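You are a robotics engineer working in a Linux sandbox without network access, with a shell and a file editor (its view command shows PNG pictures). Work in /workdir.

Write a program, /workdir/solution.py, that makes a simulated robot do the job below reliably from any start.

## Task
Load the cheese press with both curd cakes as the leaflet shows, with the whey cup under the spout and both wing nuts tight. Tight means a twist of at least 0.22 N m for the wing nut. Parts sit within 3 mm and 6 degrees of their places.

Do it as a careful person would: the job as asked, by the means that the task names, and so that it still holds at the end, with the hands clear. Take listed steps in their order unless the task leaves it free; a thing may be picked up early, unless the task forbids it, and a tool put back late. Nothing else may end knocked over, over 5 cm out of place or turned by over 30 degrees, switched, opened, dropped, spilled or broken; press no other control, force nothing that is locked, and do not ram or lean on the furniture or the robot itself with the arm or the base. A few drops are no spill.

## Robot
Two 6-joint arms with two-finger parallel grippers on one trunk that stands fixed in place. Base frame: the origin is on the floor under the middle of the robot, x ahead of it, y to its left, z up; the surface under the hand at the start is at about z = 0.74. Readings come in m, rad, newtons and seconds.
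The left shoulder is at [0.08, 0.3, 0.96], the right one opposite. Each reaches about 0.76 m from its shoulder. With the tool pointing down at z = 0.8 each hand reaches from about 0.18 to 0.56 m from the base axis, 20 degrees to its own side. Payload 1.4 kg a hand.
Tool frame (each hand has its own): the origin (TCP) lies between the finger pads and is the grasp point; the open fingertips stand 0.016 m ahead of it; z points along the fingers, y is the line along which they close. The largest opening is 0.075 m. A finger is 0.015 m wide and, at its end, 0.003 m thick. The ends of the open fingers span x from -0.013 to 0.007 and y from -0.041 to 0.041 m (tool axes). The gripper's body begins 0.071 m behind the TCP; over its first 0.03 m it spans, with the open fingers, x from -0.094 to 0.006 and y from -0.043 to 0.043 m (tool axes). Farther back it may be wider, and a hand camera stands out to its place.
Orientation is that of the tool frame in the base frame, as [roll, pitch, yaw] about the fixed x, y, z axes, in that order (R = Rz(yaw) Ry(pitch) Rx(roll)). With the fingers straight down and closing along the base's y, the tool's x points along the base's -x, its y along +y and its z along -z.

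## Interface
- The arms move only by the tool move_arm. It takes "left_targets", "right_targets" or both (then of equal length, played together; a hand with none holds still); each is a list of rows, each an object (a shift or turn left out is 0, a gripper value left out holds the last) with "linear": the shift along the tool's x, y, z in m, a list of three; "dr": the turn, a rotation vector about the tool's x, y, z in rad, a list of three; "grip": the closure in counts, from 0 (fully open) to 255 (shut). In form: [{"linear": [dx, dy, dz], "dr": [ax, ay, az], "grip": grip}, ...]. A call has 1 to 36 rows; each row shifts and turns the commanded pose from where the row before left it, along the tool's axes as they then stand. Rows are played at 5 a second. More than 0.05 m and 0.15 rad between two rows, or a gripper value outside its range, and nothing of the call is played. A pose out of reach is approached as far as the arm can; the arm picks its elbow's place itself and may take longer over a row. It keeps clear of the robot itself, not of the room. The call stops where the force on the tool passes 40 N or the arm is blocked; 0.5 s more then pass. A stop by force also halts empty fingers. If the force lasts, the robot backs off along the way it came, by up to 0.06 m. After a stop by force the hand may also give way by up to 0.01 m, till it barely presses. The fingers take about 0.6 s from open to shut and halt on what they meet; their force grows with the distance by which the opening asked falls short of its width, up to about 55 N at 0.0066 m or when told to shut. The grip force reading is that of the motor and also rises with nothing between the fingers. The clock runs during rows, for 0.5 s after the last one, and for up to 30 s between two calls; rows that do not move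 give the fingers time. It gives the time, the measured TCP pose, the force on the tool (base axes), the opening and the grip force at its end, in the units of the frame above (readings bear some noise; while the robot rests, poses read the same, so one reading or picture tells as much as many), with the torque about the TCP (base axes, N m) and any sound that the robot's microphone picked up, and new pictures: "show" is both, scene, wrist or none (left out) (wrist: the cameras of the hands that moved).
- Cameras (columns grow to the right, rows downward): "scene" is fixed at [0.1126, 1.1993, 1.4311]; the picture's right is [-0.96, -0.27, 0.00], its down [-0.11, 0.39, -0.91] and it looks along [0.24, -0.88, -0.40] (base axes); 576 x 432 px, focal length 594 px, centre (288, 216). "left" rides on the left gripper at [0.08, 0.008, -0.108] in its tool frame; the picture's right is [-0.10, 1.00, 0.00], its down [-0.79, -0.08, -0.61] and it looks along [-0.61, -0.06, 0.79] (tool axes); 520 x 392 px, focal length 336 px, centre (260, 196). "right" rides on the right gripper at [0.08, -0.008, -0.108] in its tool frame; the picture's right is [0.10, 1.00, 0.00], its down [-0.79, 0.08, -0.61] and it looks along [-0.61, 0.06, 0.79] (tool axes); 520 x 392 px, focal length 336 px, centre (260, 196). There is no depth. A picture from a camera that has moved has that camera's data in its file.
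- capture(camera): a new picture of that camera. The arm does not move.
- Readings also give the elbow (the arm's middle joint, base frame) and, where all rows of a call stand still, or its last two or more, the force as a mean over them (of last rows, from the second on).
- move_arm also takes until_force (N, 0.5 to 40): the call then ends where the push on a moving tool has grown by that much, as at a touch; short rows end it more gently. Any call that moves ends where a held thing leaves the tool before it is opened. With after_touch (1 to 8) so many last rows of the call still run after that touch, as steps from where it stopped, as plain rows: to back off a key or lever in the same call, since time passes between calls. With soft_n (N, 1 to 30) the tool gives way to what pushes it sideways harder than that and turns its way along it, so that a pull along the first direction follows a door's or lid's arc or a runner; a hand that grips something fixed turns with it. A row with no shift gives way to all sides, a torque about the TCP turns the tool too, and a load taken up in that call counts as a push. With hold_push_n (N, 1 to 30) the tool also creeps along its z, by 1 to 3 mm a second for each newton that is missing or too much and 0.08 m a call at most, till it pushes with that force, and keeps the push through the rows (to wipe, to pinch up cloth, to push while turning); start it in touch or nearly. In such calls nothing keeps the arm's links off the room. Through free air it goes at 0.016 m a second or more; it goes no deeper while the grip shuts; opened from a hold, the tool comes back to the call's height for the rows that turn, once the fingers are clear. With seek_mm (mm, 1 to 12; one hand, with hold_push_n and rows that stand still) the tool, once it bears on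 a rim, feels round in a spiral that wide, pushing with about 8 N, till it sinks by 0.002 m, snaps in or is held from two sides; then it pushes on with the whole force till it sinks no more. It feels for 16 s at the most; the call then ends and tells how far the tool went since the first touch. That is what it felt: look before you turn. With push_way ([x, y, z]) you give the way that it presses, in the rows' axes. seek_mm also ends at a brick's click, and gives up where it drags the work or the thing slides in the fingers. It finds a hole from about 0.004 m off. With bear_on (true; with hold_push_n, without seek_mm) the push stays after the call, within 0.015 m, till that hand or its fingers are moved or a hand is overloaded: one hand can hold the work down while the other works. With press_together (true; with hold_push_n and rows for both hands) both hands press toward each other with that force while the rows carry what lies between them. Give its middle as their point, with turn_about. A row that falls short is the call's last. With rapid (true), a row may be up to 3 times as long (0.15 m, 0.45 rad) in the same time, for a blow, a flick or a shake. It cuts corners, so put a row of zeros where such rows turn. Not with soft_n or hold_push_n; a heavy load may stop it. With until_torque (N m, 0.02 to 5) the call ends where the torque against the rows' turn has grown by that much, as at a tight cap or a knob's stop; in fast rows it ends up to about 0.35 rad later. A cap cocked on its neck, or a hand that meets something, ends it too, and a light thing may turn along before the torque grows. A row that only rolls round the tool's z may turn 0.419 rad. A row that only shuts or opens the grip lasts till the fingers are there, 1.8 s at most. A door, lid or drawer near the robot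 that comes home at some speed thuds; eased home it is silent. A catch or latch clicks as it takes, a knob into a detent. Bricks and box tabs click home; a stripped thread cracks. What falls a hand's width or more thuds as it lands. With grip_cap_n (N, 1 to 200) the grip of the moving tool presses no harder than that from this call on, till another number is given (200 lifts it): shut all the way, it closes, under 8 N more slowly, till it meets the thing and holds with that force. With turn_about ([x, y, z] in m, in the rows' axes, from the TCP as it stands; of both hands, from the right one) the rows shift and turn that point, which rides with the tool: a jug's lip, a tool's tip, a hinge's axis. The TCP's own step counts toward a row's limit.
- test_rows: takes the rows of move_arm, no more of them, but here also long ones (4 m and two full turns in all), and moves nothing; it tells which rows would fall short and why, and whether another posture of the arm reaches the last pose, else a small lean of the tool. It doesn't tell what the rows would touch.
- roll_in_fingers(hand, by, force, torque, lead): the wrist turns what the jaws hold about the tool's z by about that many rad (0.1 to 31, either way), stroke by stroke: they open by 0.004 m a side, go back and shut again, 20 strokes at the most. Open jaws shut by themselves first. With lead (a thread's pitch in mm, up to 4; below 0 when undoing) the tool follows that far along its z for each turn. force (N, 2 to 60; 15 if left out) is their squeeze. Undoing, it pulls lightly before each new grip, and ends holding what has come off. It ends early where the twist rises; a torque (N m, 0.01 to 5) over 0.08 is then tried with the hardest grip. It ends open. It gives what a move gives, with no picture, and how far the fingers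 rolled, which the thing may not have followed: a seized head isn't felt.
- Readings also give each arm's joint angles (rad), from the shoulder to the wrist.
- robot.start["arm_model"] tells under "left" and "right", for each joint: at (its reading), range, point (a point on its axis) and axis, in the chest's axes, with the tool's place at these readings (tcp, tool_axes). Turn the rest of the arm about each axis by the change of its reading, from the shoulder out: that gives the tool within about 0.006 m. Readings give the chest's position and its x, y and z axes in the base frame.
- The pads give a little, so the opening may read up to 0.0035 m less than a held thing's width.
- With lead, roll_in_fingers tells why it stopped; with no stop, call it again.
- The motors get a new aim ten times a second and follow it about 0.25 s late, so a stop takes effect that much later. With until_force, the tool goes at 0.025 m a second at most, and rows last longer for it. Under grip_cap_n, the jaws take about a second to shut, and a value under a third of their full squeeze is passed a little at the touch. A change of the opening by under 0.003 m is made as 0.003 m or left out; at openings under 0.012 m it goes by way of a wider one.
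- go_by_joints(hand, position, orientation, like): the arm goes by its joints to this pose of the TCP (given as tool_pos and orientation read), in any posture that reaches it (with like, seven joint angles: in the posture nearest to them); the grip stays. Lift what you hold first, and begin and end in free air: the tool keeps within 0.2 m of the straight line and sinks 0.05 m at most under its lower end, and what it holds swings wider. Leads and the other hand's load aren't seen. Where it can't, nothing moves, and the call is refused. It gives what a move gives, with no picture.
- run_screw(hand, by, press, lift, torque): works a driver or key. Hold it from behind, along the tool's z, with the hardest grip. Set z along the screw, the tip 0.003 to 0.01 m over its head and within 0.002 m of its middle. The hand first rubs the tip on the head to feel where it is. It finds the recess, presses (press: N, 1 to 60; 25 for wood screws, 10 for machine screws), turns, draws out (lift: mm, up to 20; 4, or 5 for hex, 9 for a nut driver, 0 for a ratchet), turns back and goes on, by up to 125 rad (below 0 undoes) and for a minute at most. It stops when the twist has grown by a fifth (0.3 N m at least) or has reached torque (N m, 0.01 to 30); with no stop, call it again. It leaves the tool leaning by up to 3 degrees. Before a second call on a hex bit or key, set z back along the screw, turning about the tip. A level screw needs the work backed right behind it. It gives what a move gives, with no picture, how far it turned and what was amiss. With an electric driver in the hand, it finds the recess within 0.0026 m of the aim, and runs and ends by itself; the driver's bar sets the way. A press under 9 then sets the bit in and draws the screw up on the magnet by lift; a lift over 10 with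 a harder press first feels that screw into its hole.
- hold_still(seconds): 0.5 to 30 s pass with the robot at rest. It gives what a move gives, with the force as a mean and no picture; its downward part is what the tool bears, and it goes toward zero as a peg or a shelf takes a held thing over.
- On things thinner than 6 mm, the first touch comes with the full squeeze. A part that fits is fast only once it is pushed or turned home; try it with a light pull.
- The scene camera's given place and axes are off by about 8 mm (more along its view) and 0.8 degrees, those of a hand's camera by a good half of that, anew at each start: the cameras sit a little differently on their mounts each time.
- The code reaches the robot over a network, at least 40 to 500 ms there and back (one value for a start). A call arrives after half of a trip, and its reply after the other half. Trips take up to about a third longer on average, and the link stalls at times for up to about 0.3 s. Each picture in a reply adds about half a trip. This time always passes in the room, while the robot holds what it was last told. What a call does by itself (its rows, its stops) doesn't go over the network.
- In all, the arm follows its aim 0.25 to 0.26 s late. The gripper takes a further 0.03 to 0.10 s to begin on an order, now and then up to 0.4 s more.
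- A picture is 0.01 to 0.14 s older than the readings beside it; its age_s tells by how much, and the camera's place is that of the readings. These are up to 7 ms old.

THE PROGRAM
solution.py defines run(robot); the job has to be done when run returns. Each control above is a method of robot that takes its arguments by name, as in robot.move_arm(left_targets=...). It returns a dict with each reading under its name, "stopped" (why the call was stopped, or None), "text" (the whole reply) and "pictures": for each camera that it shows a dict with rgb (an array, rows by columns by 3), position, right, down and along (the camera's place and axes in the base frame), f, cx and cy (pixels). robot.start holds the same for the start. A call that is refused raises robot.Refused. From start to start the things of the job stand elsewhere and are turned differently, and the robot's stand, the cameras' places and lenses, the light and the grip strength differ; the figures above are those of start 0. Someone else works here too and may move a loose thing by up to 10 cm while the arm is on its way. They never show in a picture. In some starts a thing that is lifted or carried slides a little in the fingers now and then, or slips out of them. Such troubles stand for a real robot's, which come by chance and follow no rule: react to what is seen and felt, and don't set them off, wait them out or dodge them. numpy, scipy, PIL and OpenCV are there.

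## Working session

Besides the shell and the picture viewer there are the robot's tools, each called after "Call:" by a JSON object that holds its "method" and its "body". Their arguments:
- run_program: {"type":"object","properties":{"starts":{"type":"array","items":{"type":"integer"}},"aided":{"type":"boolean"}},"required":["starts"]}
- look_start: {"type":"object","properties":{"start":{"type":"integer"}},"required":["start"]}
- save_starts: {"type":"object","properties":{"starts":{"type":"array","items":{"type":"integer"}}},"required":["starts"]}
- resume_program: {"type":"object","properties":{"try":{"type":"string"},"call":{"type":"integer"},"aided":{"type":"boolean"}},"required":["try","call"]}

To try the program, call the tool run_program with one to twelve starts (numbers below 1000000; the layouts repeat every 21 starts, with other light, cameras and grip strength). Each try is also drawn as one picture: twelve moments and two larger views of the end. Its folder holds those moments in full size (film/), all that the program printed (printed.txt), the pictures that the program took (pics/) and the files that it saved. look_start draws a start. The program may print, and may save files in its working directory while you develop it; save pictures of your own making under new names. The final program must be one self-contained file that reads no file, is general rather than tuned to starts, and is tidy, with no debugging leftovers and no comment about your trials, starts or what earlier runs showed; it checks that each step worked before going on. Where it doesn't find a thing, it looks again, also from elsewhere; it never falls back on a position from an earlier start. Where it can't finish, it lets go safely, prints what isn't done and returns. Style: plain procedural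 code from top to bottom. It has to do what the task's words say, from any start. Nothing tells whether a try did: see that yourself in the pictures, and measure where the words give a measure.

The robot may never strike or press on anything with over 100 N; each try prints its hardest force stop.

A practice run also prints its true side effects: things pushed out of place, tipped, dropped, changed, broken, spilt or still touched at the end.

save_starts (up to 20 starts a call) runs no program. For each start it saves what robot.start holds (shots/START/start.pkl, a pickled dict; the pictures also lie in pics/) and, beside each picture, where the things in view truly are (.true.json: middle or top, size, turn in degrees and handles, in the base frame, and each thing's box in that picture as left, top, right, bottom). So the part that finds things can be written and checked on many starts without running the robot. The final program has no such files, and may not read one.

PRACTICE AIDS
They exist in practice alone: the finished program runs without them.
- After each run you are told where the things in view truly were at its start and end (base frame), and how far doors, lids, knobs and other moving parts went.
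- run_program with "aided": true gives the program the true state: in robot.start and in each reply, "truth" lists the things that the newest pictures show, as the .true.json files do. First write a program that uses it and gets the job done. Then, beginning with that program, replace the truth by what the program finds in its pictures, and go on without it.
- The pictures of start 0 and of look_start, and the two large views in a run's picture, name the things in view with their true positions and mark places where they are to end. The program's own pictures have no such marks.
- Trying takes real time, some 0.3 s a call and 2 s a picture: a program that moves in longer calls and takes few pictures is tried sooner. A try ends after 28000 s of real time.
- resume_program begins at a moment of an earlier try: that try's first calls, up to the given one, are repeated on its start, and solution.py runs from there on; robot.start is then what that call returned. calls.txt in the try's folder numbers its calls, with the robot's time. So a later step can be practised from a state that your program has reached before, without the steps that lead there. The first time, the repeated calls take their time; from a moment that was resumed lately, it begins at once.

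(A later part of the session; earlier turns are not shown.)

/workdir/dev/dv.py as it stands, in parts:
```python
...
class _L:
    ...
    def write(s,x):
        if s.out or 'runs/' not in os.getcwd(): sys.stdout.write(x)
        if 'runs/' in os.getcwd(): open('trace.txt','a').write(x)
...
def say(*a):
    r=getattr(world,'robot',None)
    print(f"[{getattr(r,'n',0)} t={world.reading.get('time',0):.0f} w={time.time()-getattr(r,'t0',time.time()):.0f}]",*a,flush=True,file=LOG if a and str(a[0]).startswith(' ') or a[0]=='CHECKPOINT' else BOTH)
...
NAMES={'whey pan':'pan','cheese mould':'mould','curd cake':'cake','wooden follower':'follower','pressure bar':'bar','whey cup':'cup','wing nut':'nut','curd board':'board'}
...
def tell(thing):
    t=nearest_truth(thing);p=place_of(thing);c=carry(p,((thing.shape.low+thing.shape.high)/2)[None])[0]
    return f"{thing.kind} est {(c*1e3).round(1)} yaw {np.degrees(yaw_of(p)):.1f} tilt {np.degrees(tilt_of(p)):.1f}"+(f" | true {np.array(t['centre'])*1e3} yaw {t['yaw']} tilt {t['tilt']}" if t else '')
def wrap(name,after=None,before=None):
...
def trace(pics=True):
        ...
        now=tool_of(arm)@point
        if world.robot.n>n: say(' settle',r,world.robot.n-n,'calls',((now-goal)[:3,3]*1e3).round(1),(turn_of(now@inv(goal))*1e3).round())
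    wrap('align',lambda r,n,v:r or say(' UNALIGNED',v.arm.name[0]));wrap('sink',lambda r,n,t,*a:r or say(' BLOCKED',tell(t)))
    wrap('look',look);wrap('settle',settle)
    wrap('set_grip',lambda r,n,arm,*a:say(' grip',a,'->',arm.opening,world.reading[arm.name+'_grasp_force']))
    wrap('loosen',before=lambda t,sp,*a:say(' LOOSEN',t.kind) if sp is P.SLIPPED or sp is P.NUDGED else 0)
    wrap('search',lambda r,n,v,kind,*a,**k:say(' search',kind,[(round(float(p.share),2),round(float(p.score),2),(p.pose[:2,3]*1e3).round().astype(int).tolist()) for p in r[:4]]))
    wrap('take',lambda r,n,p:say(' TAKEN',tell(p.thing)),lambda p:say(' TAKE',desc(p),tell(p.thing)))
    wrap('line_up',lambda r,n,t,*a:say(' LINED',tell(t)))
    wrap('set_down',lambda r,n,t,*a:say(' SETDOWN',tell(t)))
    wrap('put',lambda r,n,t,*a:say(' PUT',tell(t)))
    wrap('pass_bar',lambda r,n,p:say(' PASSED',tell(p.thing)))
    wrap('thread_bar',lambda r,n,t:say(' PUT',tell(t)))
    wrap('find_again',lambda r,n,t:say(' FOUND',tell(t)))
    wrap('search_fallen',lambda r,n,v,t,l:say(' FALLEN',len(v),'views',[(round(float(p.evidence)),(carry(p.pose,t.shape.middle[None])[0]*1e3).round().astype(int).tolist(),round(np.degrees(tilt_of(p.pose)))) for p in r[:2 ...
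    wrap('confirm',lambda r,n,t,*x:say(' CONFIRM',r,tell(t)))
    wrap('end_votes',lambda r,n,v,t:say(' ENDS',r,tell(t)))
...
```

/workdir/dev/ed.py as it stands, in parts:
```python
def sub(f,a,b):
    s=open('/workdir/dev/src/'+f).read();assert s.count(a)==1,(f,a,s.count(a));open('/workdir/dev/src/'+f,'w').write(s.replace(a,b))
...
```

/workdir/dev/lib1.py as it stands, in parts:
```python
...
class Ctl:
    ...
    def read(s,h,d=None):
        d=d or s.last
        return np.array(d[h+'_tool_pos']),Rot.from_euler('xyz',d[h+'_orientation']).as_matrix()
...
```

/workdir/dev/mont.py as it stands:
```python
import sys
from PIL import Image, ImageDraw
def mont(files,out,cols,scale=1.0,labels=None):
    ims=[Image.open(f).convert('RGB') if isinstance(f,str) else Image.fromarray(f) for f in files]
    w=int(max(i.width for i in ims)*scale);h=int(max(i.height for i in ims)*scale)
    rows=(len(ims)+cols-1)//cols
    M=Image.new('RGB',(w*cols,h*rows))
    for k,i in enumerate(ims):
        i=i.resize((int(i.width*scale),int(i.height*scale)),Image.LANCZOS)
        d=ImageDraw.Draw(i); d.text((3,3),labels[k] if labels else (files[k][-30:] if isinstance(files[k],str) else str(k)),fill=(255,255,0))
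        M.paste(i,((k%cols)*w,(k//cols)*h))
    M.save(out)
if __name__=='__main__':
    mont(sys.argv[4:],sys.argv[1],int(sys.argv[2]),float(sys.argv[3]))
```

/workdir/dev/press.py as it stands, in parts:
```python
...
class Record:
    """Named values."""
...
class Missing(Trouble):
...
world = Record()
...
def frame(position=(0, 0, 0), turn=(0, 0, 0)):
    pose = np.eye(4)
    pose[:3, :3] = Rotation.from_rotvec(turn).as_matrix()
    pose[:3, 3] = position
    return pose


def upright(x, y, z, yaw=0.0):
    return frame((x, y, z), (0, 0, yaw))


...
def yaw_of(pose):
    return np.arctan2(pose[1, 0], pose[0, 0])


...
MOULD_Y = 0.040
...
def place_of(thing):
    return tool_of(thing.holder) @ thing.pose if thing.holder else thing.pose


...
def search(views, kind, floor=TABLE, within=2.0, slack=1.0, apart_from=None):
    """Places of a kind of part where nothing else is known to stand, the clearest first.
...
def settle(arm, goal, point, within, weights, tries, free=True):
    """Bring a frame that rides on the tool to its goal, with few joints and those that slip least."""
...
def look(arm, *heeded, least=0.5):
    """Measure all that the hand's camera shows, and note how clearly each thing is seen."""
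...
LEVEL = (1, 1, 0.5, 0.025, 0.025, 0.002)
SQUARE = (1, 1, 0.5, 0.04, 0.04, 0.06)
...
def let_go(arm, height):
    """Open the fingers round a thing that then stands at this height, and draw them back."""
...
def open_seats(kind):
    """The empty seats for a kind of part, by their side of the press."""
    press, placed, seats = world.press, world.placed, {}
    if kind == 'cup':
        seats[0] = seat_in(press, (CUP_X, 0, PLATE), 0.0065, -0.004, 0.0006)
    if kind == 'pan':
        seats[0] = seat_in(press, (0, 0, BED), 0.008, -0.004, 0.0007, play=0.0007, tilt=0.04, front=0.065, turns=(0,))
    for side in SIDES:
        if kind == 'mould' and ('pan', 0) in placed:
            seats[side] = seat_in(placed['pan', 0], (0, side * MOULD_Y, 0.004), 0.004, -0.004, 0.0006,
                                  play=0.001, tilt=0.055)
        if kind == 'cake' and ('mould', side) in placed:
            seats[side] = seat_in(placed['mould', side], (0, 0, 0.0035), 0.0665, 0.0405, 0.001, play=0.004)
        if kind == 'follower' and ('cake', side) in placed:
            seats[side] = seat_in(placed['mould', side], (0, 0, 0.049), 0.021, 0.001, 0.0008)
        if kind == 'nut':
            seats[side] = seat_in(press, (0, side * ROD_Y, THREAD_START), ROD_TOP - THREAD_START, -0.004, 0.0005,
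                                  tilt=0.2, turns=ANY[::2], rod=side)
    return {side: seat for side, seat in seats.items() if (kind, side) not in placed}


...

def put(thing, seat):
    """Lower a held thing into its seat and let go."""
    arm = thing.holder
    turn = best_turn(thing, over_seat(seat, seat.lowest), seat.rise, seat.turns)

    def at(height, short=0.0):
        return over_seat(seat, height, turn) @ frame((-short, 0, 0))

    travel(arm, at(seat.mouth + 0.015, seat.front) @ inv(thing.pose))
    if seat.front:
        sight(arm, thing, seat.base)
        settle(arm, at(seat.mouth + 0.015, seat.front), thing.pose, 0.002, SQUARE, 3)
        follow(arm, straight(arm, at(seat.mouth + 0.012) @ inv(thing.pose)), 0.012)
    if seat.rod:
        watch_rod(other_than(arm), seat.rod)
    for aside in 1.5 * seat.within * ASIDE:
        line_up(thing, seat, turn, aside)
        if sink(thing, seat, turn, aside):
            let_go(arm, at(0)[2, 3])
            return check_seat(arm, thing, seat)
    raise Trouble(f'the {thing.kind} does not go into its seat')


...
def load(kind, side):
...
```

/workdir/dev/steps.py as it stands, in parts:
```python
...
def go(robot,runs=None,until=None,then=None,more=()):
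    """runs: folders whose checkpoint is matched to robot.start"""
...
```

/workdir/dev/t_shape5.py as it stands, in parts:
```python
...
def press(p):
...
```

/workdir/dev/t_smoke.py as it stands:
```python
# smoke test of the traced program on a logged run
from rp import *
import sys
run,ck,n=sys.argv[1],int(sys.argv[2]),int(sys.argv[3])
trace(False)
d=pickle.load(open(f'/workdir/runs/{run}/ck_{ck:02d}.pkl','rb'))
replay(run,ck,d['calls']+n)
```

```bash
cd /workdir/dev; cat > t_off2.py <<'E'
from dv import *
import glob
E={k:[] for k in('pan','mould','cake','follower')}
for d in sorted(glob.glob('../runs/039_*')):
    try: L=pickle.load(open(d+'/log.pkl','rb'))
    except: continue
    nuts=[t['centre'] for _,_,r in L for t in (r.get('truth') or []) if t['name']=='wing nut' and t['centre'][2]>0.93]
    px,py=nuts[-1][0],round((nuts[-1][1]-0.1*np.sign(nuts[-1][1]))/0.05)*0.05
    out=[]
    for ck,key in ((2,('pan',0)),(3,('mould',-1)),(4,('mould',1)),(5,('cake',1)),(6,('cake',-1)),(7,('follower',1)),(8,('follower',-1))):
        if not os.path.exists(f'{d}/ck_{ck:02d}.pkl'): continue
        w=pickle.load(open(f'{d}/ck_{ck:02d}.pkl','rb'));t=w['placed'][key];e=(inv(w['press'].pose)@t.pose)[:2,3]-(0,0.04*key[1])
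        nom=np.array([px-0.0146*(key[0]=='pan'),py+0.04*key[1]])
        T=[x for _,_,r in L[:w['calls']+1] for x in (r.get('truth') or []) if NAMES.get(x['name'])==key[0] and norm(x['centre'][:2]-nom)<0.01]
        if T: tr=T[-1]['centre'][:2]-nom;E[key[0]].append(np.r_[e,tr]*1e3);out.append(f'{key[0][0]} {(e*1e3).round(1)}{(tr*1e3).round(1)}')
    print(d[-3:],*out)
for k,v in E.items():
    v=np.array(v);print(k,'est mean',v[:,:2].mean(0),'sd',v[:,:2].std(0),'est-true mean',(v[:,:2]-v[:,2:]).mean(0),'sd',(v[:,:2]-v[:,2:]).std(0))
E
python3 t_off2.py
```

```text
109 p [ 1.7 -1.5][ 0.6 -1. ] m [ 0.8 -1.3][ 1. -2.] m [ 1.8 -1.6][ 0. -2.] c [1.2 0.1][ 2. -3.] c [-0.2 -1.4][ 0. -1.] f [ 0.8 -1.4][-1. -3.] f [ 0.6 -1.1][ 0. -1.]
200 p [ 0.7 -0.9][ 0.6 -1. ] m [ 1.6 -2.2][ 1. -1.] m [ 2.3 -2. ][ 1. -2.] c [ 2.3 -2.5][3. 1.] c [ 1.5 -0.8][ 1. -1.] f [1.5 0.3][1. 1.] f [ 1.6 -0.5][ 1. -1.]
201 p [2.  0.4][0.6 0. ] m [ 3.  -0.9][2. 0.] m [ 1.6 -0.4][2. 0.] c [ 2.8 -1.4][ 3. -1.] c [1.5 0.4][2. 0.] f [3.4 0.8][3. 0.] f [0.7 0.2][0. 0.]
202 p [ 2.5 -1.3][ 0.6 -1. ] m [ 1.6 -1.1][0. 0.] m [ 3.3 -1.6][ 0. -2.] c [3.  1.2][2. 1.] c [-0.9  0.2][-1.  0.] f [ 2.9 -1.1][ 3. -1.] f [ 0.5 -0.5][1. 0.]
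203 p [ 2.7 -0.4][ 0.6 -1. ] m [ 1.4 -1.9][0. 0.] m [ 1.3 -2. ][ 0. -1.] c [-1.2 -2.5][-1. -2.] c [ 1.4 -1.2][ 0. -1.] f [ 0.5 -1.2][ 0. -1.] f [-0.9  0.1][-2.  0.]
204 p [ 1.6 -1.4][ 0.6 -1. ] m [ 1.3 -1.6][ 0. -1.] m [ 2.8 -1.5][ 0. -2.] c [ 1.3 -3.2][ 0. -3.] c [ 1.4 -0. ][3. 0.] f [ 0.4 -1.2][ 0. -1.] f [ 0.7 -2.5][ 0. -3.]Traceback (most recent call last):
  File "/workdir/dev/t_off2.py", line 8, in <module>
    px,py=nuts[-1][0],round((nuts[-1][1]-0.1*np.sign(nuts[-1][1]))/0.05)*0.05
          ~~~~^^^^
IndexError: list index out of range
```

```bash
cd /workdir; python3 - <<'E'
import sys; sys.path.insert(0,'dev')
from ed import *
sub('80_handle.py','''def put(thing, seat):''','''def centre(thing, seat):
    """Shift a thing within the play of its seat to its place on the press, so that the plays do not add up."""
    arm, weights = thing.holder, SQUARE if len(seat.turns) == 1 else LEVEL
    spot, height = (0, seat.side * MOULD_Y, 0) if seat.side else seat.place, place_of(thing)[2, 3]
    for _ in range(3):
        goal = upright(*(world.press.pose @ frame(spot))[:2, 3], height,
                       yaw_of(world.press.pose if len(seat.turns) == 1 else place_of(thing)))
        if norm((place_of(thing) - goal)[:2, 3]) < 0.0006:
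            return
        settle(arm, goal, thing.pose, 0.0005, weights, 3, free=False)
        look(arm)


def put(thing, seat):''')
sub('80_handle.py','''            let_go(arm, at(0)[2, 3])''','''            if not seat.rod:
                centre(thing, seat)
            let_go(arm, at(0)[2, 3])''')
sub('80_handle.py','''    return {side: seat for side, seat in seats.items() if (kind, side) not in placed}''','''    return {side: Record(side=side, **vars(seat)) for side, seat in seats.items() if (kind, side) not in placed}''')
E
sh dev/build.sh; grep -n "^def on_press" -A4 dev/press.py; grep -n "^def look(" -A32 dev/press.py
python3 - <<'E'
p='/workdir/dev/dv.py';s=open(p).read()
s=s.replace("    wrap('line_up',","""    off=lambda t:((inv(world.press.pose)@place_of(t))[:3,3]*1e3).round(1)
    wrap('centre',lambda r,n,t,s:say(' CENTRED',t.kind,off(t),world.robot.n-n,'calls',tell(t)),lambda t,s:say(' LANDED',t.kind,off(t),tell(t)))
    wrap('check_seat',lambda r,n,a,t,s:say(' SEATED',t.kind,off(t),tell(t)))
    wrap('line_up',""",1);open(p,'w').write(s)
E
cat > solution.py <<'E'
import sys; sys.path.insert(0,'/workdir/dev')
from steps import *
def run(robot):
    go(robot,[],until=8)
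E
cd dev; timeout 500 python3 t_smoke.py 039_start46 02 34 2>&1 | tail -8
```

```text
463:def on_press(thing):
464-    return inv(world.press.pose) @ place_of(thing)
465-
466-
467-def middle_of(thing):
1308:def look(arm, *heeded, least=0.5):
1309-    """Measure all that the hand's camera shows, and note how clearly each thing is seen."""
1310-    view = steady_view(arm)
1311-    first = [thing for thing in world.things if thing is world.press or thing.holder or thing in heeded]
1312-    for thing in first:
1313-        thing.share = measure(view, thing, least if thing in heeded else 0.5, True)
1314-    for thing in world.things:
1315-        if thing not in first:
1316-            thing.share = measure(view, thing)
1317-    return view
1318-
1319-
1320-def sight(arm, thing, *heeded):
1321-    """Look, and insist on seeing a thing.  One that was approached in vain before may show only faintly."""
1322-    view = look(arm, thing, *heeded, least=np.clip(0.62 - 0.07 * len(thing.tried), 0.36, 0.5))
1323-    thing.lost = not thing.share and not thing.holder
1324-    if not thing.share:
1325-        raise Trouble(f'the {thing.kind} is not where it was')
1326-    return view
1327-
1328-
1329-def around_shoulder(arm, bearing, reach, height, turn, lean, spin=0.0):
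1330-    """A tool pose by its place from the shoulder; angles count toward the robot's middle."""
1331-    heading = -arm.side * bearing
1332-    position = (arm.base[0] + reach * np.cos(heading), arm.base[1] + reach * np.sin(heading), height)
1333-    return leaning(position, heading - arm.side * turn, lean, arm.side * spin)
1334-
1335-
1336-def rest(arm):
1337-    pose = around_shoulder(arm, *REST)
1338-    if norm((pose - tool_of(arm))[:3, 3]) > 0.03:
1339-        travel(arm, pose)
1340-
[125 t=241 w=6]  look l pre0.52 mou0.78 fol0.99 fol0.97 bar0.97 pan0.71 nut0.70 mould est [541.   17.4 848.2] yaw -10.3 tilt 0.6 | true [538.   9. 848.] yaw -101.0 tilt 1
[128 t=246 w=6]  settle True 3 calls [-0.1 -0.2 -0.1] [  1.  10. -24.]
[129 t=246 w=6]  look l pre0.00 mou0.75 fol1.00 fol1.00 bar0.96 pan0.73 nut0.71 mould est [541.8  17.8 848.6] yaw -10.4 tilt 0.5 | true [539.   9. 849.] yaw -101.0 tilt 1
[133 t=254 w=6]  settle True 4 calls [-0.3  0.1  0.3] [  7.   4. -50.]
[134 t=254 w=6]  look l pre0.52 mou0.78 fol0.99 fol1.00 bar0.97 pan0.75 nut0.86 mould est [540.5  17.6 848.7] yaw -11.9 tilt 0.4 | true [537.   9. 849.] yaw -103.0 tilt 1
[135 t=256 w=6]  settle True 1 calls [-0.1 -0.3  0.5] [ 10.  -1. -59.]
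[136 t=256 w=7]  look l pre0.00 mou0.77 fol1.00 fol0.97 bar0.96 pan0.76 nut0.78 mould est [541.   17.7 848.8] yaw -12.3 tilt 0.5 | true [538.   9. 849.] yaw -103.0 tilt 1
[136 t=256 w=7]  LINED mould est [541.   17.7 848.8] yaw -12.3 tilt 0.5 | true [538.   9. 849.] yaw -103.0 tilt 1
```

```bash
cd /workdir/dev; timeout 500 python3 t_smoke.py 039_start46 02 42 2>&1 | tail -6 | cut -c1-200
```

```text
[135 t=256 w=6]  settle True 1 calls [-0.1 -0.3  0.5] [ 10.  -1. -59.]
[136 t=256 w=7]  look l pre0.00 mou0.77 fol1.00 fol0.97 bar0.96 pan0.76 nut0.78 mould est [541.   17.7 848.8] yaw -12.3 tilt 0.5 | true [538.   9. 849.] yaw -103.0 tilt 1
[136 t=256 w=7]  LINED mould est [541.   17.7 848.8] yaw -12.3 tilt 0.5 | true [538.   9. 849.] yaw -103.0 tilt 1
[138 t=259 w=7]  look l pre0.00 mou0.75 fol1.00 fol0.93 bar0.92 pan0.70 nut0.71 mould est [542.7  17.9 840.8] yaw -8.9 tilt 0.4 | true [540.  10. 841.] yaw -100.0 tilt 0
[138 t=259 w=7]  LANDED mould [  4.4 -42.5  65.9] mould est [542.7  17.9 840.8] yaw -8.9 tilt 0.4 | true [540.  10. 841.] yaw -100.0 tilt 0
diverged at 141: move_arm vs capture
```

Call:
{"method": "run_program", "body": {"starts": [304,309,302,306,109,204,46,201], "aided": true}}

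```text
start 304: the program ran to its end; ended at 702 s after 381 calls; force stops 0; side effects: none; picture: runs/050_start304/film.png
truly, at the start (base frame, m): whey pan middle [0.55, 0.274, 0.749], turned -92.0 degrees; cheese mould middle [0.382, 0.366, 0.775], turned -90.0 degrees; curd cake middle [0.381, -0.161, 0.774], turned -88.0 degrees; wooden follower middle [0.671, -0.125, 0.767], turned -62.0 degrees; cheese mould middle [0.424, 0.232, 0.775], turned -107.0 degrees; curd cake middle [0.385, -0.245, 0.774], turned -88.0 degrees; wooden follower middle [0.682, -0.261, 0.767], turned -70.0 degrees; pressure bar middle [0.573, -0.34, 0.748], turned -6.0 degrees; whey cup middle [0.363, 0.503, 0.762], turned -58.0 degrees; wing nut middle [0.46, -0.417, 0.751], turned -116.0 degrees; wing nut middle [0.415, -0.37, 0.751], turned -95.0 degrees; curd board middle [0.383, -0.203, 0.746], turned -88.0 degrees; press leaflet middle [0.772, 0.158, 0.873], turned -85.0 degrees
truly, at the end (base frame, m): whey pan middle [0.524, 0.05, 0.811], turned -90.0 degrees; cheese mould middle [0.538, 0.091, 0.841], turned 136.0 degrees; curd cake middle [0.537, 0.01, 0.832], turned -173.0 degrees; wooden follower middle [0.537, 0.01, 0.882], turned -72.0 degrees; cheese mould middle [0.538, 0.01, 0.841], turned 176.0 degrees; curd cake middle [0.538, 0.089, 0.832], turned -118.0 degrees; wooden follower middle [0.538, 0.09, 0.882], turned -33.0 degrees; pressure bar middle [0.573, -0.34, 0.748], turned -6.0 degrees; whey cup middle [0.449, 0.05, 0.772], turned -36.0 degrees; wing nut middle [0.46, -0.417, 0.751], turned -116.0 degrees; wing nut middle [0.415, -0.37, 0.751], turned -95.0 degrees; curd board middle [0.383, -0.203, 0.746], turned -88.0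 degrees; press leaflet middle [0.772, 0.158, 0.873], turned -85.0 degrees

start 309: the program ran to its end; ended at 722 s after 410 calls; force stops 0; side effects: none; picture: runs/050_start309/film.png
truly, at the start (base frame, m): whey pan middle [0.568, 0.263, 0.749], turned -80.0 degrees; cheese mould middle [0.386, 0.345, 0.775], turned -116.0 degrees; curd cake middle [0.366, -0.144, 0.774], turned -94.0 degrees; wooden follower middle [0.489, -0.173, 0.767], turned -53.0 degrees; cheese mould middle [0.428, 0.226, 0.775], turned -118.0 degrees; curd cake middle [0.36, -0.228, 0.774], turned -94.0 degrees; wooden follower middle [0.486, -0.269, 0.767], turned -66.0 degrees; pressure bar middle [0.588, -0.399, 0.748], turned 2.0 degrees; whey cup middle [0.528, 0.456, 0.762], turned -116.0 degrees; wing nut middle [0.424, -0.474, 0.751], turned -52.0 degrees; curd board middle [0.363, -0.186, 0.746], turned -94.0 degrees
truly, at the end (base frame, m): whey pan middle [0.524, 0.0, 0.811], turned -90.0 degrees; cheese mould middle [0.538, 0.04, 0.841], turned -63.0 degrees; wooden follower middle [0.537, -0.041, 0.882], turned -82.0 degrees; cheese mould middle [0.538, -0.041, 0.841], turned 143.0 degrees; wooden follower middle [0.538, 0.04, 0.882], turned -85.0 degrees; pressure bar middle [0.588, -0.399, 0.748], turned 2.0 degrees; whey cup middle [0.448, -0.001, 0.772], turned -107.0 degrees; curd board middle [0.363, -0.186, 0.746], turned -94.0 degrees; press leaflet middle [0.853, 0.008, 0.873], turned -106.0 degrees
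Mishap: the left arm stopped in row 8 (left hand): the held thing left the tool; the commanded pose is now the measured one.
Mishap: the right arm stopped in row 19 (right hand): the held thing left the tool; the commanded pose is now the measured one.

start 302: the program ran to its end; ended at 644 s after 327 calls; force stops 0; side effects: none; picture: runs/050_start302/film.png
truly, at the start (base frame, m): whey pan middle [0.555, 0.26, 0.749], turned -91.0 degrees; cheese mould middle [0.319, 0.3, 0.775], turned -105.0 degrees; curd cake middle [0.339, -0.204, 0.774], turned -66.0 degrees; wooden follower middle [0.486, -0.227, 0.767], turned -88.0 degrees; cheese mould middle [0.427, 0.21, 0.775], turned -106.0 degrees; curd cake middle [0.373, -0.281, 0.774], turned -66.0 degrees; wooden follower middle [0.559, -0.322, 0.767], turned -78.0 degrees; pressure bar middle [0.627, -0.396, 0.748], turned -1.0 degrees; whey cup middle [0.494, 0.391, 0.762], turned -106.0 degrees; wing nut middle [0.424, -0.45, 0.751], turned -86.0 degrees; wing nut middle [0.458, -0.378, 0.751], turned -120.0 degrees; curd board middle [0.356, -0.243, 0.746], turned -66.0 degrees; entrance block middle [0.435, -0.945, 0.752], turned 0.0 degrees; press leaflet middle [0.75, 0.022, 0.873], turned -88.0 degrees
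truly, at the end (base frame, m): whey pan middle [0.523, 0.0, 0.811], turned -90.0 degrees; cheese mould middle [0.537, 0.039, 0.841], turned -169.0 degrees; wooden follower middle [0.537, -0.039, 0.882], turned -57.0 degrees; cheese mould middle [0.538, -0.04, 0.841], turned 163.0 degrees; wooden follower middle [0.538, 0.04, 0.882], turned -17.0 degrees; pressure bar middle [0.627, -0.396, 0.748], turned -1.0 degrees; whey cup middle [0.447, -0.001, 0.772], turned -73.0 degrees; wing nut middle [0.424, -0.45, 0.751], turned -86.0 degrees; press leaflet middle [0.75, 0.022, 0.873], turned -88.0 degrees; curd board middle [0.356, -0.243, 0.746], turned -66.0 degrees

start 306: the program ran to its end; ended at 724 s after 388 calls; force stops 0; side effects: none; picture: runs/050_start306/film.png
truly, at the start (base frame, m): whey pan middle [0.592, 0.277, 0.749], turned -73.0 degrees; cheese mould middle [0.35, 0.266, 0.775], turned -94.0 degrees; curd cake middle [0.335, -0.125, 0.774], turned -58.0 degrees; wooden follower middle [0.538, -0.162, 0.767], turned -104.0 degrees; cheese mould middle [0.446, 0.267, 0.775], turned -114.0 degrees; curd cake middle [0.381, -0.196, 0.774], turned -58.0 degrees; wooden follower middle [0.547, -0.267, 0.767], turned -104.0 degrees; pressure bar middle [0.591, -0.398, 0.748], turned 0.0 degrees; whey cup middle [0.529, 0.465, 0.762], turned -106.0 degrees; wing nut middle [0.419, -0.484, 0.751], turned -65.0 degrees; wing nut middle [0.469, -0.472, 0.751], turned -107.0 degrees; curd board middle [0.358, -0.16, 0.746], turned -58.0 degrees; press leaflet middle [0.736, -0.125, 0.873], turned -99.0 degrees
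truly, at the end (base frame, m): whey pan middle [0.522, 0.001, 0.811], turned -90.0 degrees; cheese mould middle [0.537, -0.04, 0.841], turned 161.0 degrees; wooden follower middle [0.536, -0.04, 0.882], turned 175.0 degrees; cheese mould middle [0.536, 0.04, 0.841], turned -82.0 degrees; wooden follower middle [0.537, 0.04, 0.882], turned -93.0 degrees; pressure bar middle [0.591, -0.398, 0.748], turned 0.0 degrees; whey cup middle [0.449, 0.0, 0.772], turned -96.0 degrees; wing nut middle [0.419, -0.484, 0.751], turned -65.0 degrees; wing nut middle [0.469, -0.472, 0.751], turned -107.0 degrees; curd board middle [0.358, -0.16, 0.746], turned -58.0 degrees; press leaflet middle [0.736, -0.125, 0.873], turned -99.0 degrees
Mishap: the mould is not where it was.

start 109: the program ran to its end; ended at 603 s after 346 calls; force stops 0; side effects: none; picture: runs/050_start109/film.png
truly, at the start (base frame, m): whey pan middle [0.646, 0.304, 0.749], turned -123.0 degrees; cheese mould middle [0.418, 0.355, 0.775], turned -91.0 degrees; curd cake middle [0.382, -0.139, 0.774], turned -112.0 degrees; cheese mould middle [0.386, 0.223, 0.775], turned -55.0 degrees; curd cake middle [0.351, -0.217, 0.774], turned -112.0 degrees; wooden follower middle [0.5, -0.213, 0.767], turned -82.0 degrees; pressure bar middle [0.505, -0.359, 0.748], turned -2.0 degrees; whey cup middle [0.367, 0.43, 0.762], turned -89.0 degrees; wing nut middle [0.414, -0.461, 0.751], turned -117.0 degrees; wing nut middle [0.568, -0.453, 0.751], turned -119.0 degrees; curd board middle [0.366, -0.178, 0.746], turned -112.0 degrees; entrance block middle [0.435, -0.895, 0.752], turned 0.0 degrees
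truly, at the end (base frame, m): whey pan middle [0.523, 0.05, 0.811], turned -90.0 degrees; cheese mould middle [0.537, 0.011, 0.841], turned -100.0 degrees; curd cake middle [0.537, 0.091, 0.832], turned -147.0 degrees; wooden follower middle [0.537, 0.09, 0.882], turned -88.0 degrees; cheese mould middle [0.537, 0.09, 0.841], turned -161.0 degrees; curd cake middle [0.536, 0.01, 0.832], turned 170.0 degrees; wooden follower middle [0.536, 0.011, 0.882], turned -56.0 degrees; pressure bar middle [0.505, -0.359, 0.748], turned -2.0 degrees; whey cup middle [0.447, 0.05, 0.772], turned -62.0 degrees; wing nut middle [0.414, -0.461, 0.751], turned -117.0 degrees; wing nut middle [0.568, -0.453, 0.751], turned -119.0 degrees; press leaflet middle [0.745, -0.075, 0.873], turned -99.0 degrees; curd board middle [0.366, -0.178, 0.746], turned -112.0 degrees

start 204: the program ran to its end; ended at 724 s after 412 calls; force stops 0; side effects: none; picture: runs/050_start204/film.png
truly, at the start (base frame, m): whey pan middle [0.568, 0.263, 0.749], turned -80.0 degrees; cheese mould middle [0.386, 0.345, 0.775], turned -116.0 degrees; curd cake middle [0.366, -0.144, 0.774], turned -94.0 degrees; wooden follower middle [0.489, -0.173, 0.767], turned -53.0 degrees; cheese mould middle [0.428, 0.226, 0.775], turned -118.0 degrees; curd cake middle [0.36, -0.228, 0.774], turned -94.0 degrees; wooden follower middle [0.486, -0.269, 0.767], turned -66.0 degrees; pressure bar middle [0.588, -0.399, 0.748], turned 2.0 degrees; whey cup middle [0.528, 0.456, 0.762], turned -116.0 degrees; wing nut middle [0.424, -0.474, 0.751], turned -52.0 degrees; wing nut middle [0.609, -0.507, 0.751], turned -87.0 degrees; curd board middle [0.363, -0.186, 0.746], turned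 -94.0 degrees
truly, at the end (base frame, m): whey pan middle [0.522, 0.0, 0.811], turned -90.0 degrees; cheese mould middle [0.537, -0.04, 0.841], turned 135.0 degrees; curd cake middle [0.539, 0.04, 0.832], turned -135.0 degrees; wooden follower middle [0.537, -0.04, 0.882], turned -112.0 degrees; cheese mould middle [0.537, 0.04, 0.841], turned 180.0 degrees; curd cake middle [0.538, -0.038, 0.832], turned -178.0 degrees; wooden follower middle [0.538, 0.04, 0.882], turned -78.0 degrees; pressure bar middle [0.588, -0.399, 0.748], turned 2.0 degrees; whey cup middle [0.448, 0.0, 0.772], turned -107.0 degrees; wing nut middle [0.424, -0.474, 0.751], turned -52.0 degrees; wing nut middle [0.609, -0.507, 0.751], turned -87.0 degrees; curd board middle [0.363, -0.186, 0.746], turned -94.0 degrees; press leaflet middle [0.853, 0.008, 0.873], turned -106.0 degrees
Mishap: the left arm stopped in row 12 (left hand): the held thing left the tool; the commanded pose is now the measured one.
Mishap: the mould is not where it was.
Mishap: the mould is not where it was.

start 46: the program ran to its end; ended at 650 s after 372 calls; force stops 0; side effects: none; picture: runs/050_start46/film.png
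truly, at the start (base frame, m): whey pan middle [0.646, 0.304, 0.749], turned -123.0 degrees; cheese mould middle [0.418, 0.355, 0.775], turned -91.0 degrees; curd cake middle [0.382, -0.139, 0.774], turned -112.0 degrees; wooden follower middle [0.525, -0.126, 0.767], turned -72.0 degrees; cheese mould middle [0.386, 0.223, 0.775], turned -55.0 degrees; curd cake middle [0.351, -0.217, 0.774], turned -112.0 degrees; wooden follower middle [0.5, -0.213, 0.767], turned -82.0 degrees; pressure bar middle [0.505, -0.359, 0.748], turned -2.0 degrees; whey cup middle [0.367, 0.43, 0.762], turned -89.0 degrees; wing nut middle [0.414, -0.461, 0.751], turned -117.0 degrees; wing nut middle [0.568, -0.453, 0.751], turned -119.0 degrees; curd board middle [0.366, -0.178, 0.746], turned -112.0 degrees; press leaflet middle [0.745, -0.075, 0.873], turned -99.0 degrees
truly, at the end (base frame, m): whey pan middle [0.523, 0.05, 0.811], turned -90.0 degrees; cheese mould middle [0.538, 0.01, 0.841], turned -91.0 degrees; curd cake middle [0.537, 0.089, 0.832], turned -147.0 degrees; wooden follower middle [0.536, 0.089, 0.882], turned -88.0 degrees; cheese mould middle [0.537, 0.089, 0.841], turned -162.0 degrees; curd cake middle [0.538, 0.009, 0.832], turned 172.0 degrees; wooden follower middle [0.538, 0.01, 0.882], turned -39.0 degrees; pressure bar middle [0.505, -0.359, 0.748], turned -2.0 degrees; whey cup middle [0.448, 0.051, 0.772], turned -58.0 degrees; wing nut middle [0.414, -0.461, 0.751], turned -117.0 degrees; wing nut middle [0.568, -0.453, 0.751], turned -119.0 degrees; press leaflet middle [0.745, -0.075, 0.873], turned -99.0 degrees; curd board middle [0.366, -0.178, 0.746], turned -112.0 degrees

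start 201: the program ran to its end; ended at 616 s after 332 calls; force stops 0; side effects: none; picture: runs/050_start201/film.png
truly, at the start (base frame, m): whey pan middle [0.592, 0.277, 0.749], turned -73.0 degrees; cheese mould middle [0.35, 0.266, 0.775], turned -94.0 degrees; curd cake middle [0.335, -0.125, 0.774], turned -58.0 degrees; wooden follower middle [0.538, -0.162, 0.767], turned -104.0 degrees; cheese mould middle [0.446, 0.267, 0.775], turned -114.0 degrees; curd cake middle [0.381, -0.196, 0.774], turned -58.0 degrees; wooden follower middle [0.547, -0.267, 0.767], turned -104.0 degrees; pressure bar middle [0.591, -0.398, 0.748], turned 0.0 degrees; whey cup middle [0.529, 0.465, 0.762], turned -106.0 degrees; wing nut middle [0.419, -0.484, 0.751], turned -65.0 degrees; wing nut middle [0.469, -0.472, 0.751], turned -107.0 degrees; curd board middle [0.358, -0.16, 0.746], turned -58.0 degrees; press leaflet middle [0.736, -0.125, 0.873], turned -99.0 degrees
truly, at the end (base frame, m): whey pan middle [0.523, 0.0, 0.811], turned -90.0 degrees; cheese mould middle [0.537, -0.041, 0.841], turned 164.0 degrees; wooden follower middle [0.537, -0.041, 0.882], turned 177.0 degrees; cheese mould middle [0.537, 0.04, 0.841], turned -63.0 degrees; wooden follower middle [0.537, 0.039, 0.882], turned -95.0 degrees; pressure bar middle [0.591, -0.398, 0.748], turned 0.0 degrees; whey cup middle [0.448, 0.0, 0.772], turned -96.0 degrees; wing nut middle [0.419, -0.484, 0.751], turned -65.0 degrees; wing nut middle [0.469, -0.472, 0.751], turned -107.0 degrees; curd board middle [0.358, -0.16, 0.746], turned -58.0 degrees; press leaflet middle [0.736, -0.125, 0.873], turned -99.0 degrees
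```

```bash
cd /workdir; grep -h -E "TROUBLE" runs/050_*/trace.txt | sed 's/; the commanded pose is now the measured one//' | cut -c1-170; python3 - <<'E'
import glob,re,numpy as np
np.set_printoptions(precision=2,suppress=True,linewidth=200)
R={}
for f in sorted(glob.glob('/workdir/runs/050_*/trace.txt')):
    py=0.05e3 if any(s in f for s in('304','109','start46')) else 0
    for l in open(f):
        m=re.search(r'(LANDED|CENTRED|SEATED) (\w+) \[(.*?)\] (\d+ calls)?.*true \[(.*?)\]',l)
        if not m: continue
        e=np.array(m.group(3).split(),float);t=np.array(m.group(5).split(),float)-(538,py,0);k=m.group(2)
        nom=np.array([-89.3*(k=='cup'),40*np.sign(e[1])*(k not in('cup','pan'))])
        tt=t[:2]-nom+(15.5*(k=='pan'),0)
        if np.abs(tt).max()<8: R.setdefault((k,m.group(1)),[]).append(np.r_[e[:2]-nom,tt,np.hypot(*tt),int(m.group(4).split()[0]) if m.group(4) else 0])
for k,v in sorted(R.items()):
    v=np.array(v);print(k,len(v),'est',v[:,:2].mean(0),v[:,:2].std(0),'true',v[:,2:4].mean(0),v[:,2:4].std(0),'max',np.sort(v[:,4])[-3:],'calls',v[:,5].mean().round(1),v[:,5].max())
E
grep -E "grip \(0, 4\)" runs/050_*/trace.txt | awk '{printf "%s/%s ", $8,$9}'
```

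```text
[106 t=194 w=268]  TROUBLE the left arm stopped in row 12 (left hand): the held thing left the tool < insist load put travel follow play
[158 t=282 w=368]  TROUBLE the mould is not where it was < insist load fetch take sight
[219 t=390 w=500]  TROUBLE the mould is not where it was < insist load put line_up sight
[174 t=334 w=426]  TROUBLE the mould is not where it was < insist load fetch take sight
[161 t=276 w=347]  TROUBLE the left arm stopped in row 8 (left hand): the held thing left the tool < insist load put travel follow play
[371 t=625 w=791]  TROUBLE the right arm stopped in row 19 (right hand): the held thing left the tool < insist load put travel follow play
('cake', 'CENTRED') 16 est [-0.1   0.01] [0.38 0.39] true [-0.56  0.31] [1.06 0.85] max [2.   2.   2.83] calls 6.1 12.0
('cake', 'LANDED') 16 est [ 0.38 -0.45] [0.78 1.46] true [ 0.   -0.25] [1.37 1.35] max [2.24 2.83 3.16] calls 0.0 0.0
('cake', 'SEATED') 16 est [0.16 0.21] [0.67 0.64] true [-0.44 -0.38] [1.06 1.17] max [2.   2.24 2.24] calls 0.0 0.0
('cup', 'CENTRED') 8 est [ 1.09 -0.58] [0.79 0.7 ] true [-0.83 -0.25] [0.78 0.66] max [1.7  1.97 1.97] calls 12.1 14.0
('cup', 'LANDED') 8 est [ 2.41 -0.79] [1.08 0.55] true [ 0.05 -0.62] [0.43 0.48] max [1.04 1.22 1.22] calls 0.0 0.0
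('cup', 'SEATED') 8 est [ 1.34 -0.58] [0.89 0.61] true [-0.7  -0.12] [0.71 0.6 ] max [1.22 1.7  1.97] calls 0.0 0.0
('follower', 'CENTRED') 16 est [-0.    0.08] [0.31 0.33] true [-0.69  0.12] [0.58 0.7 ] max [1.41 2.   2.24] calls 4.7 10.0
('follower', 'LANDED') 16 est [0.01 0.17] [1.07 0.62] true [-0.75  0.06] [1.03 0.83] max [2.24 2.24 3.  ] calls 0.0 0.0
('follower', 'SEATED') 16 est [0.08 0.12] [0.41 0.56] true [-0.88 -0.12] [0.7 0.6] max [2.   2.24 2.24] calls 0.0 0.0
('mould', 'CENTRED') 16 est [ 0.47 -0.45] [0.66 0.43] true [-0.69  0.25] [0.77 0.9 ] max [2.   2.24 2.24] calls 10.1 12.0
('mould', 'LANDED') 16 est [ 2.4  -1.24] [1.13 0.95] true [ 1.   -0.38] [1.22 0.99] max [2.83 2.83 3.16] calls 0.0 0.0
('mould', 'SEATED') 16 est [ 0.56 -0.49] [0.6  0.42] true [-0.62  0.25] [0.7  0.83] max [2.   2.24 2.24] calls 0.0 0.0
('pan', 'CENTRED') 8 est [ 0.5  -0.23] [1.11 0.4 ] true [ 1.12 -0.38] [0.86 0.48] max [1.8  1.8  2.69] calls 5.2 12.0
('pan', 'LANDED') 8 est [ 0.15 -0.16] [0.97 0.81] true [ 1.   -0.25] [0.71 0.66] max [1.5 1.8 1.8] calls 0.0 0.0
('pan', 'SEATED') 8 est [ 0.88 -0.36] [0.66 0.38] true [ 1.   -0.25] [0.71 0.43] max [1.5 1.8 1.8] calls 0.0 0.0
0.0433/5.1 0.0459/3.2 0.0445/3.3 0.0452/2.7 0.0442/4.4 0.0437/4.7 0.0442/6.9 0.044/4.1 0.0444/4.3 0.044/4.6 0.0457/3.0 0.0442/4.2 0.0434/5.0 0.0452/3.3 0.044/3.6 0.0436/5.5 
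```

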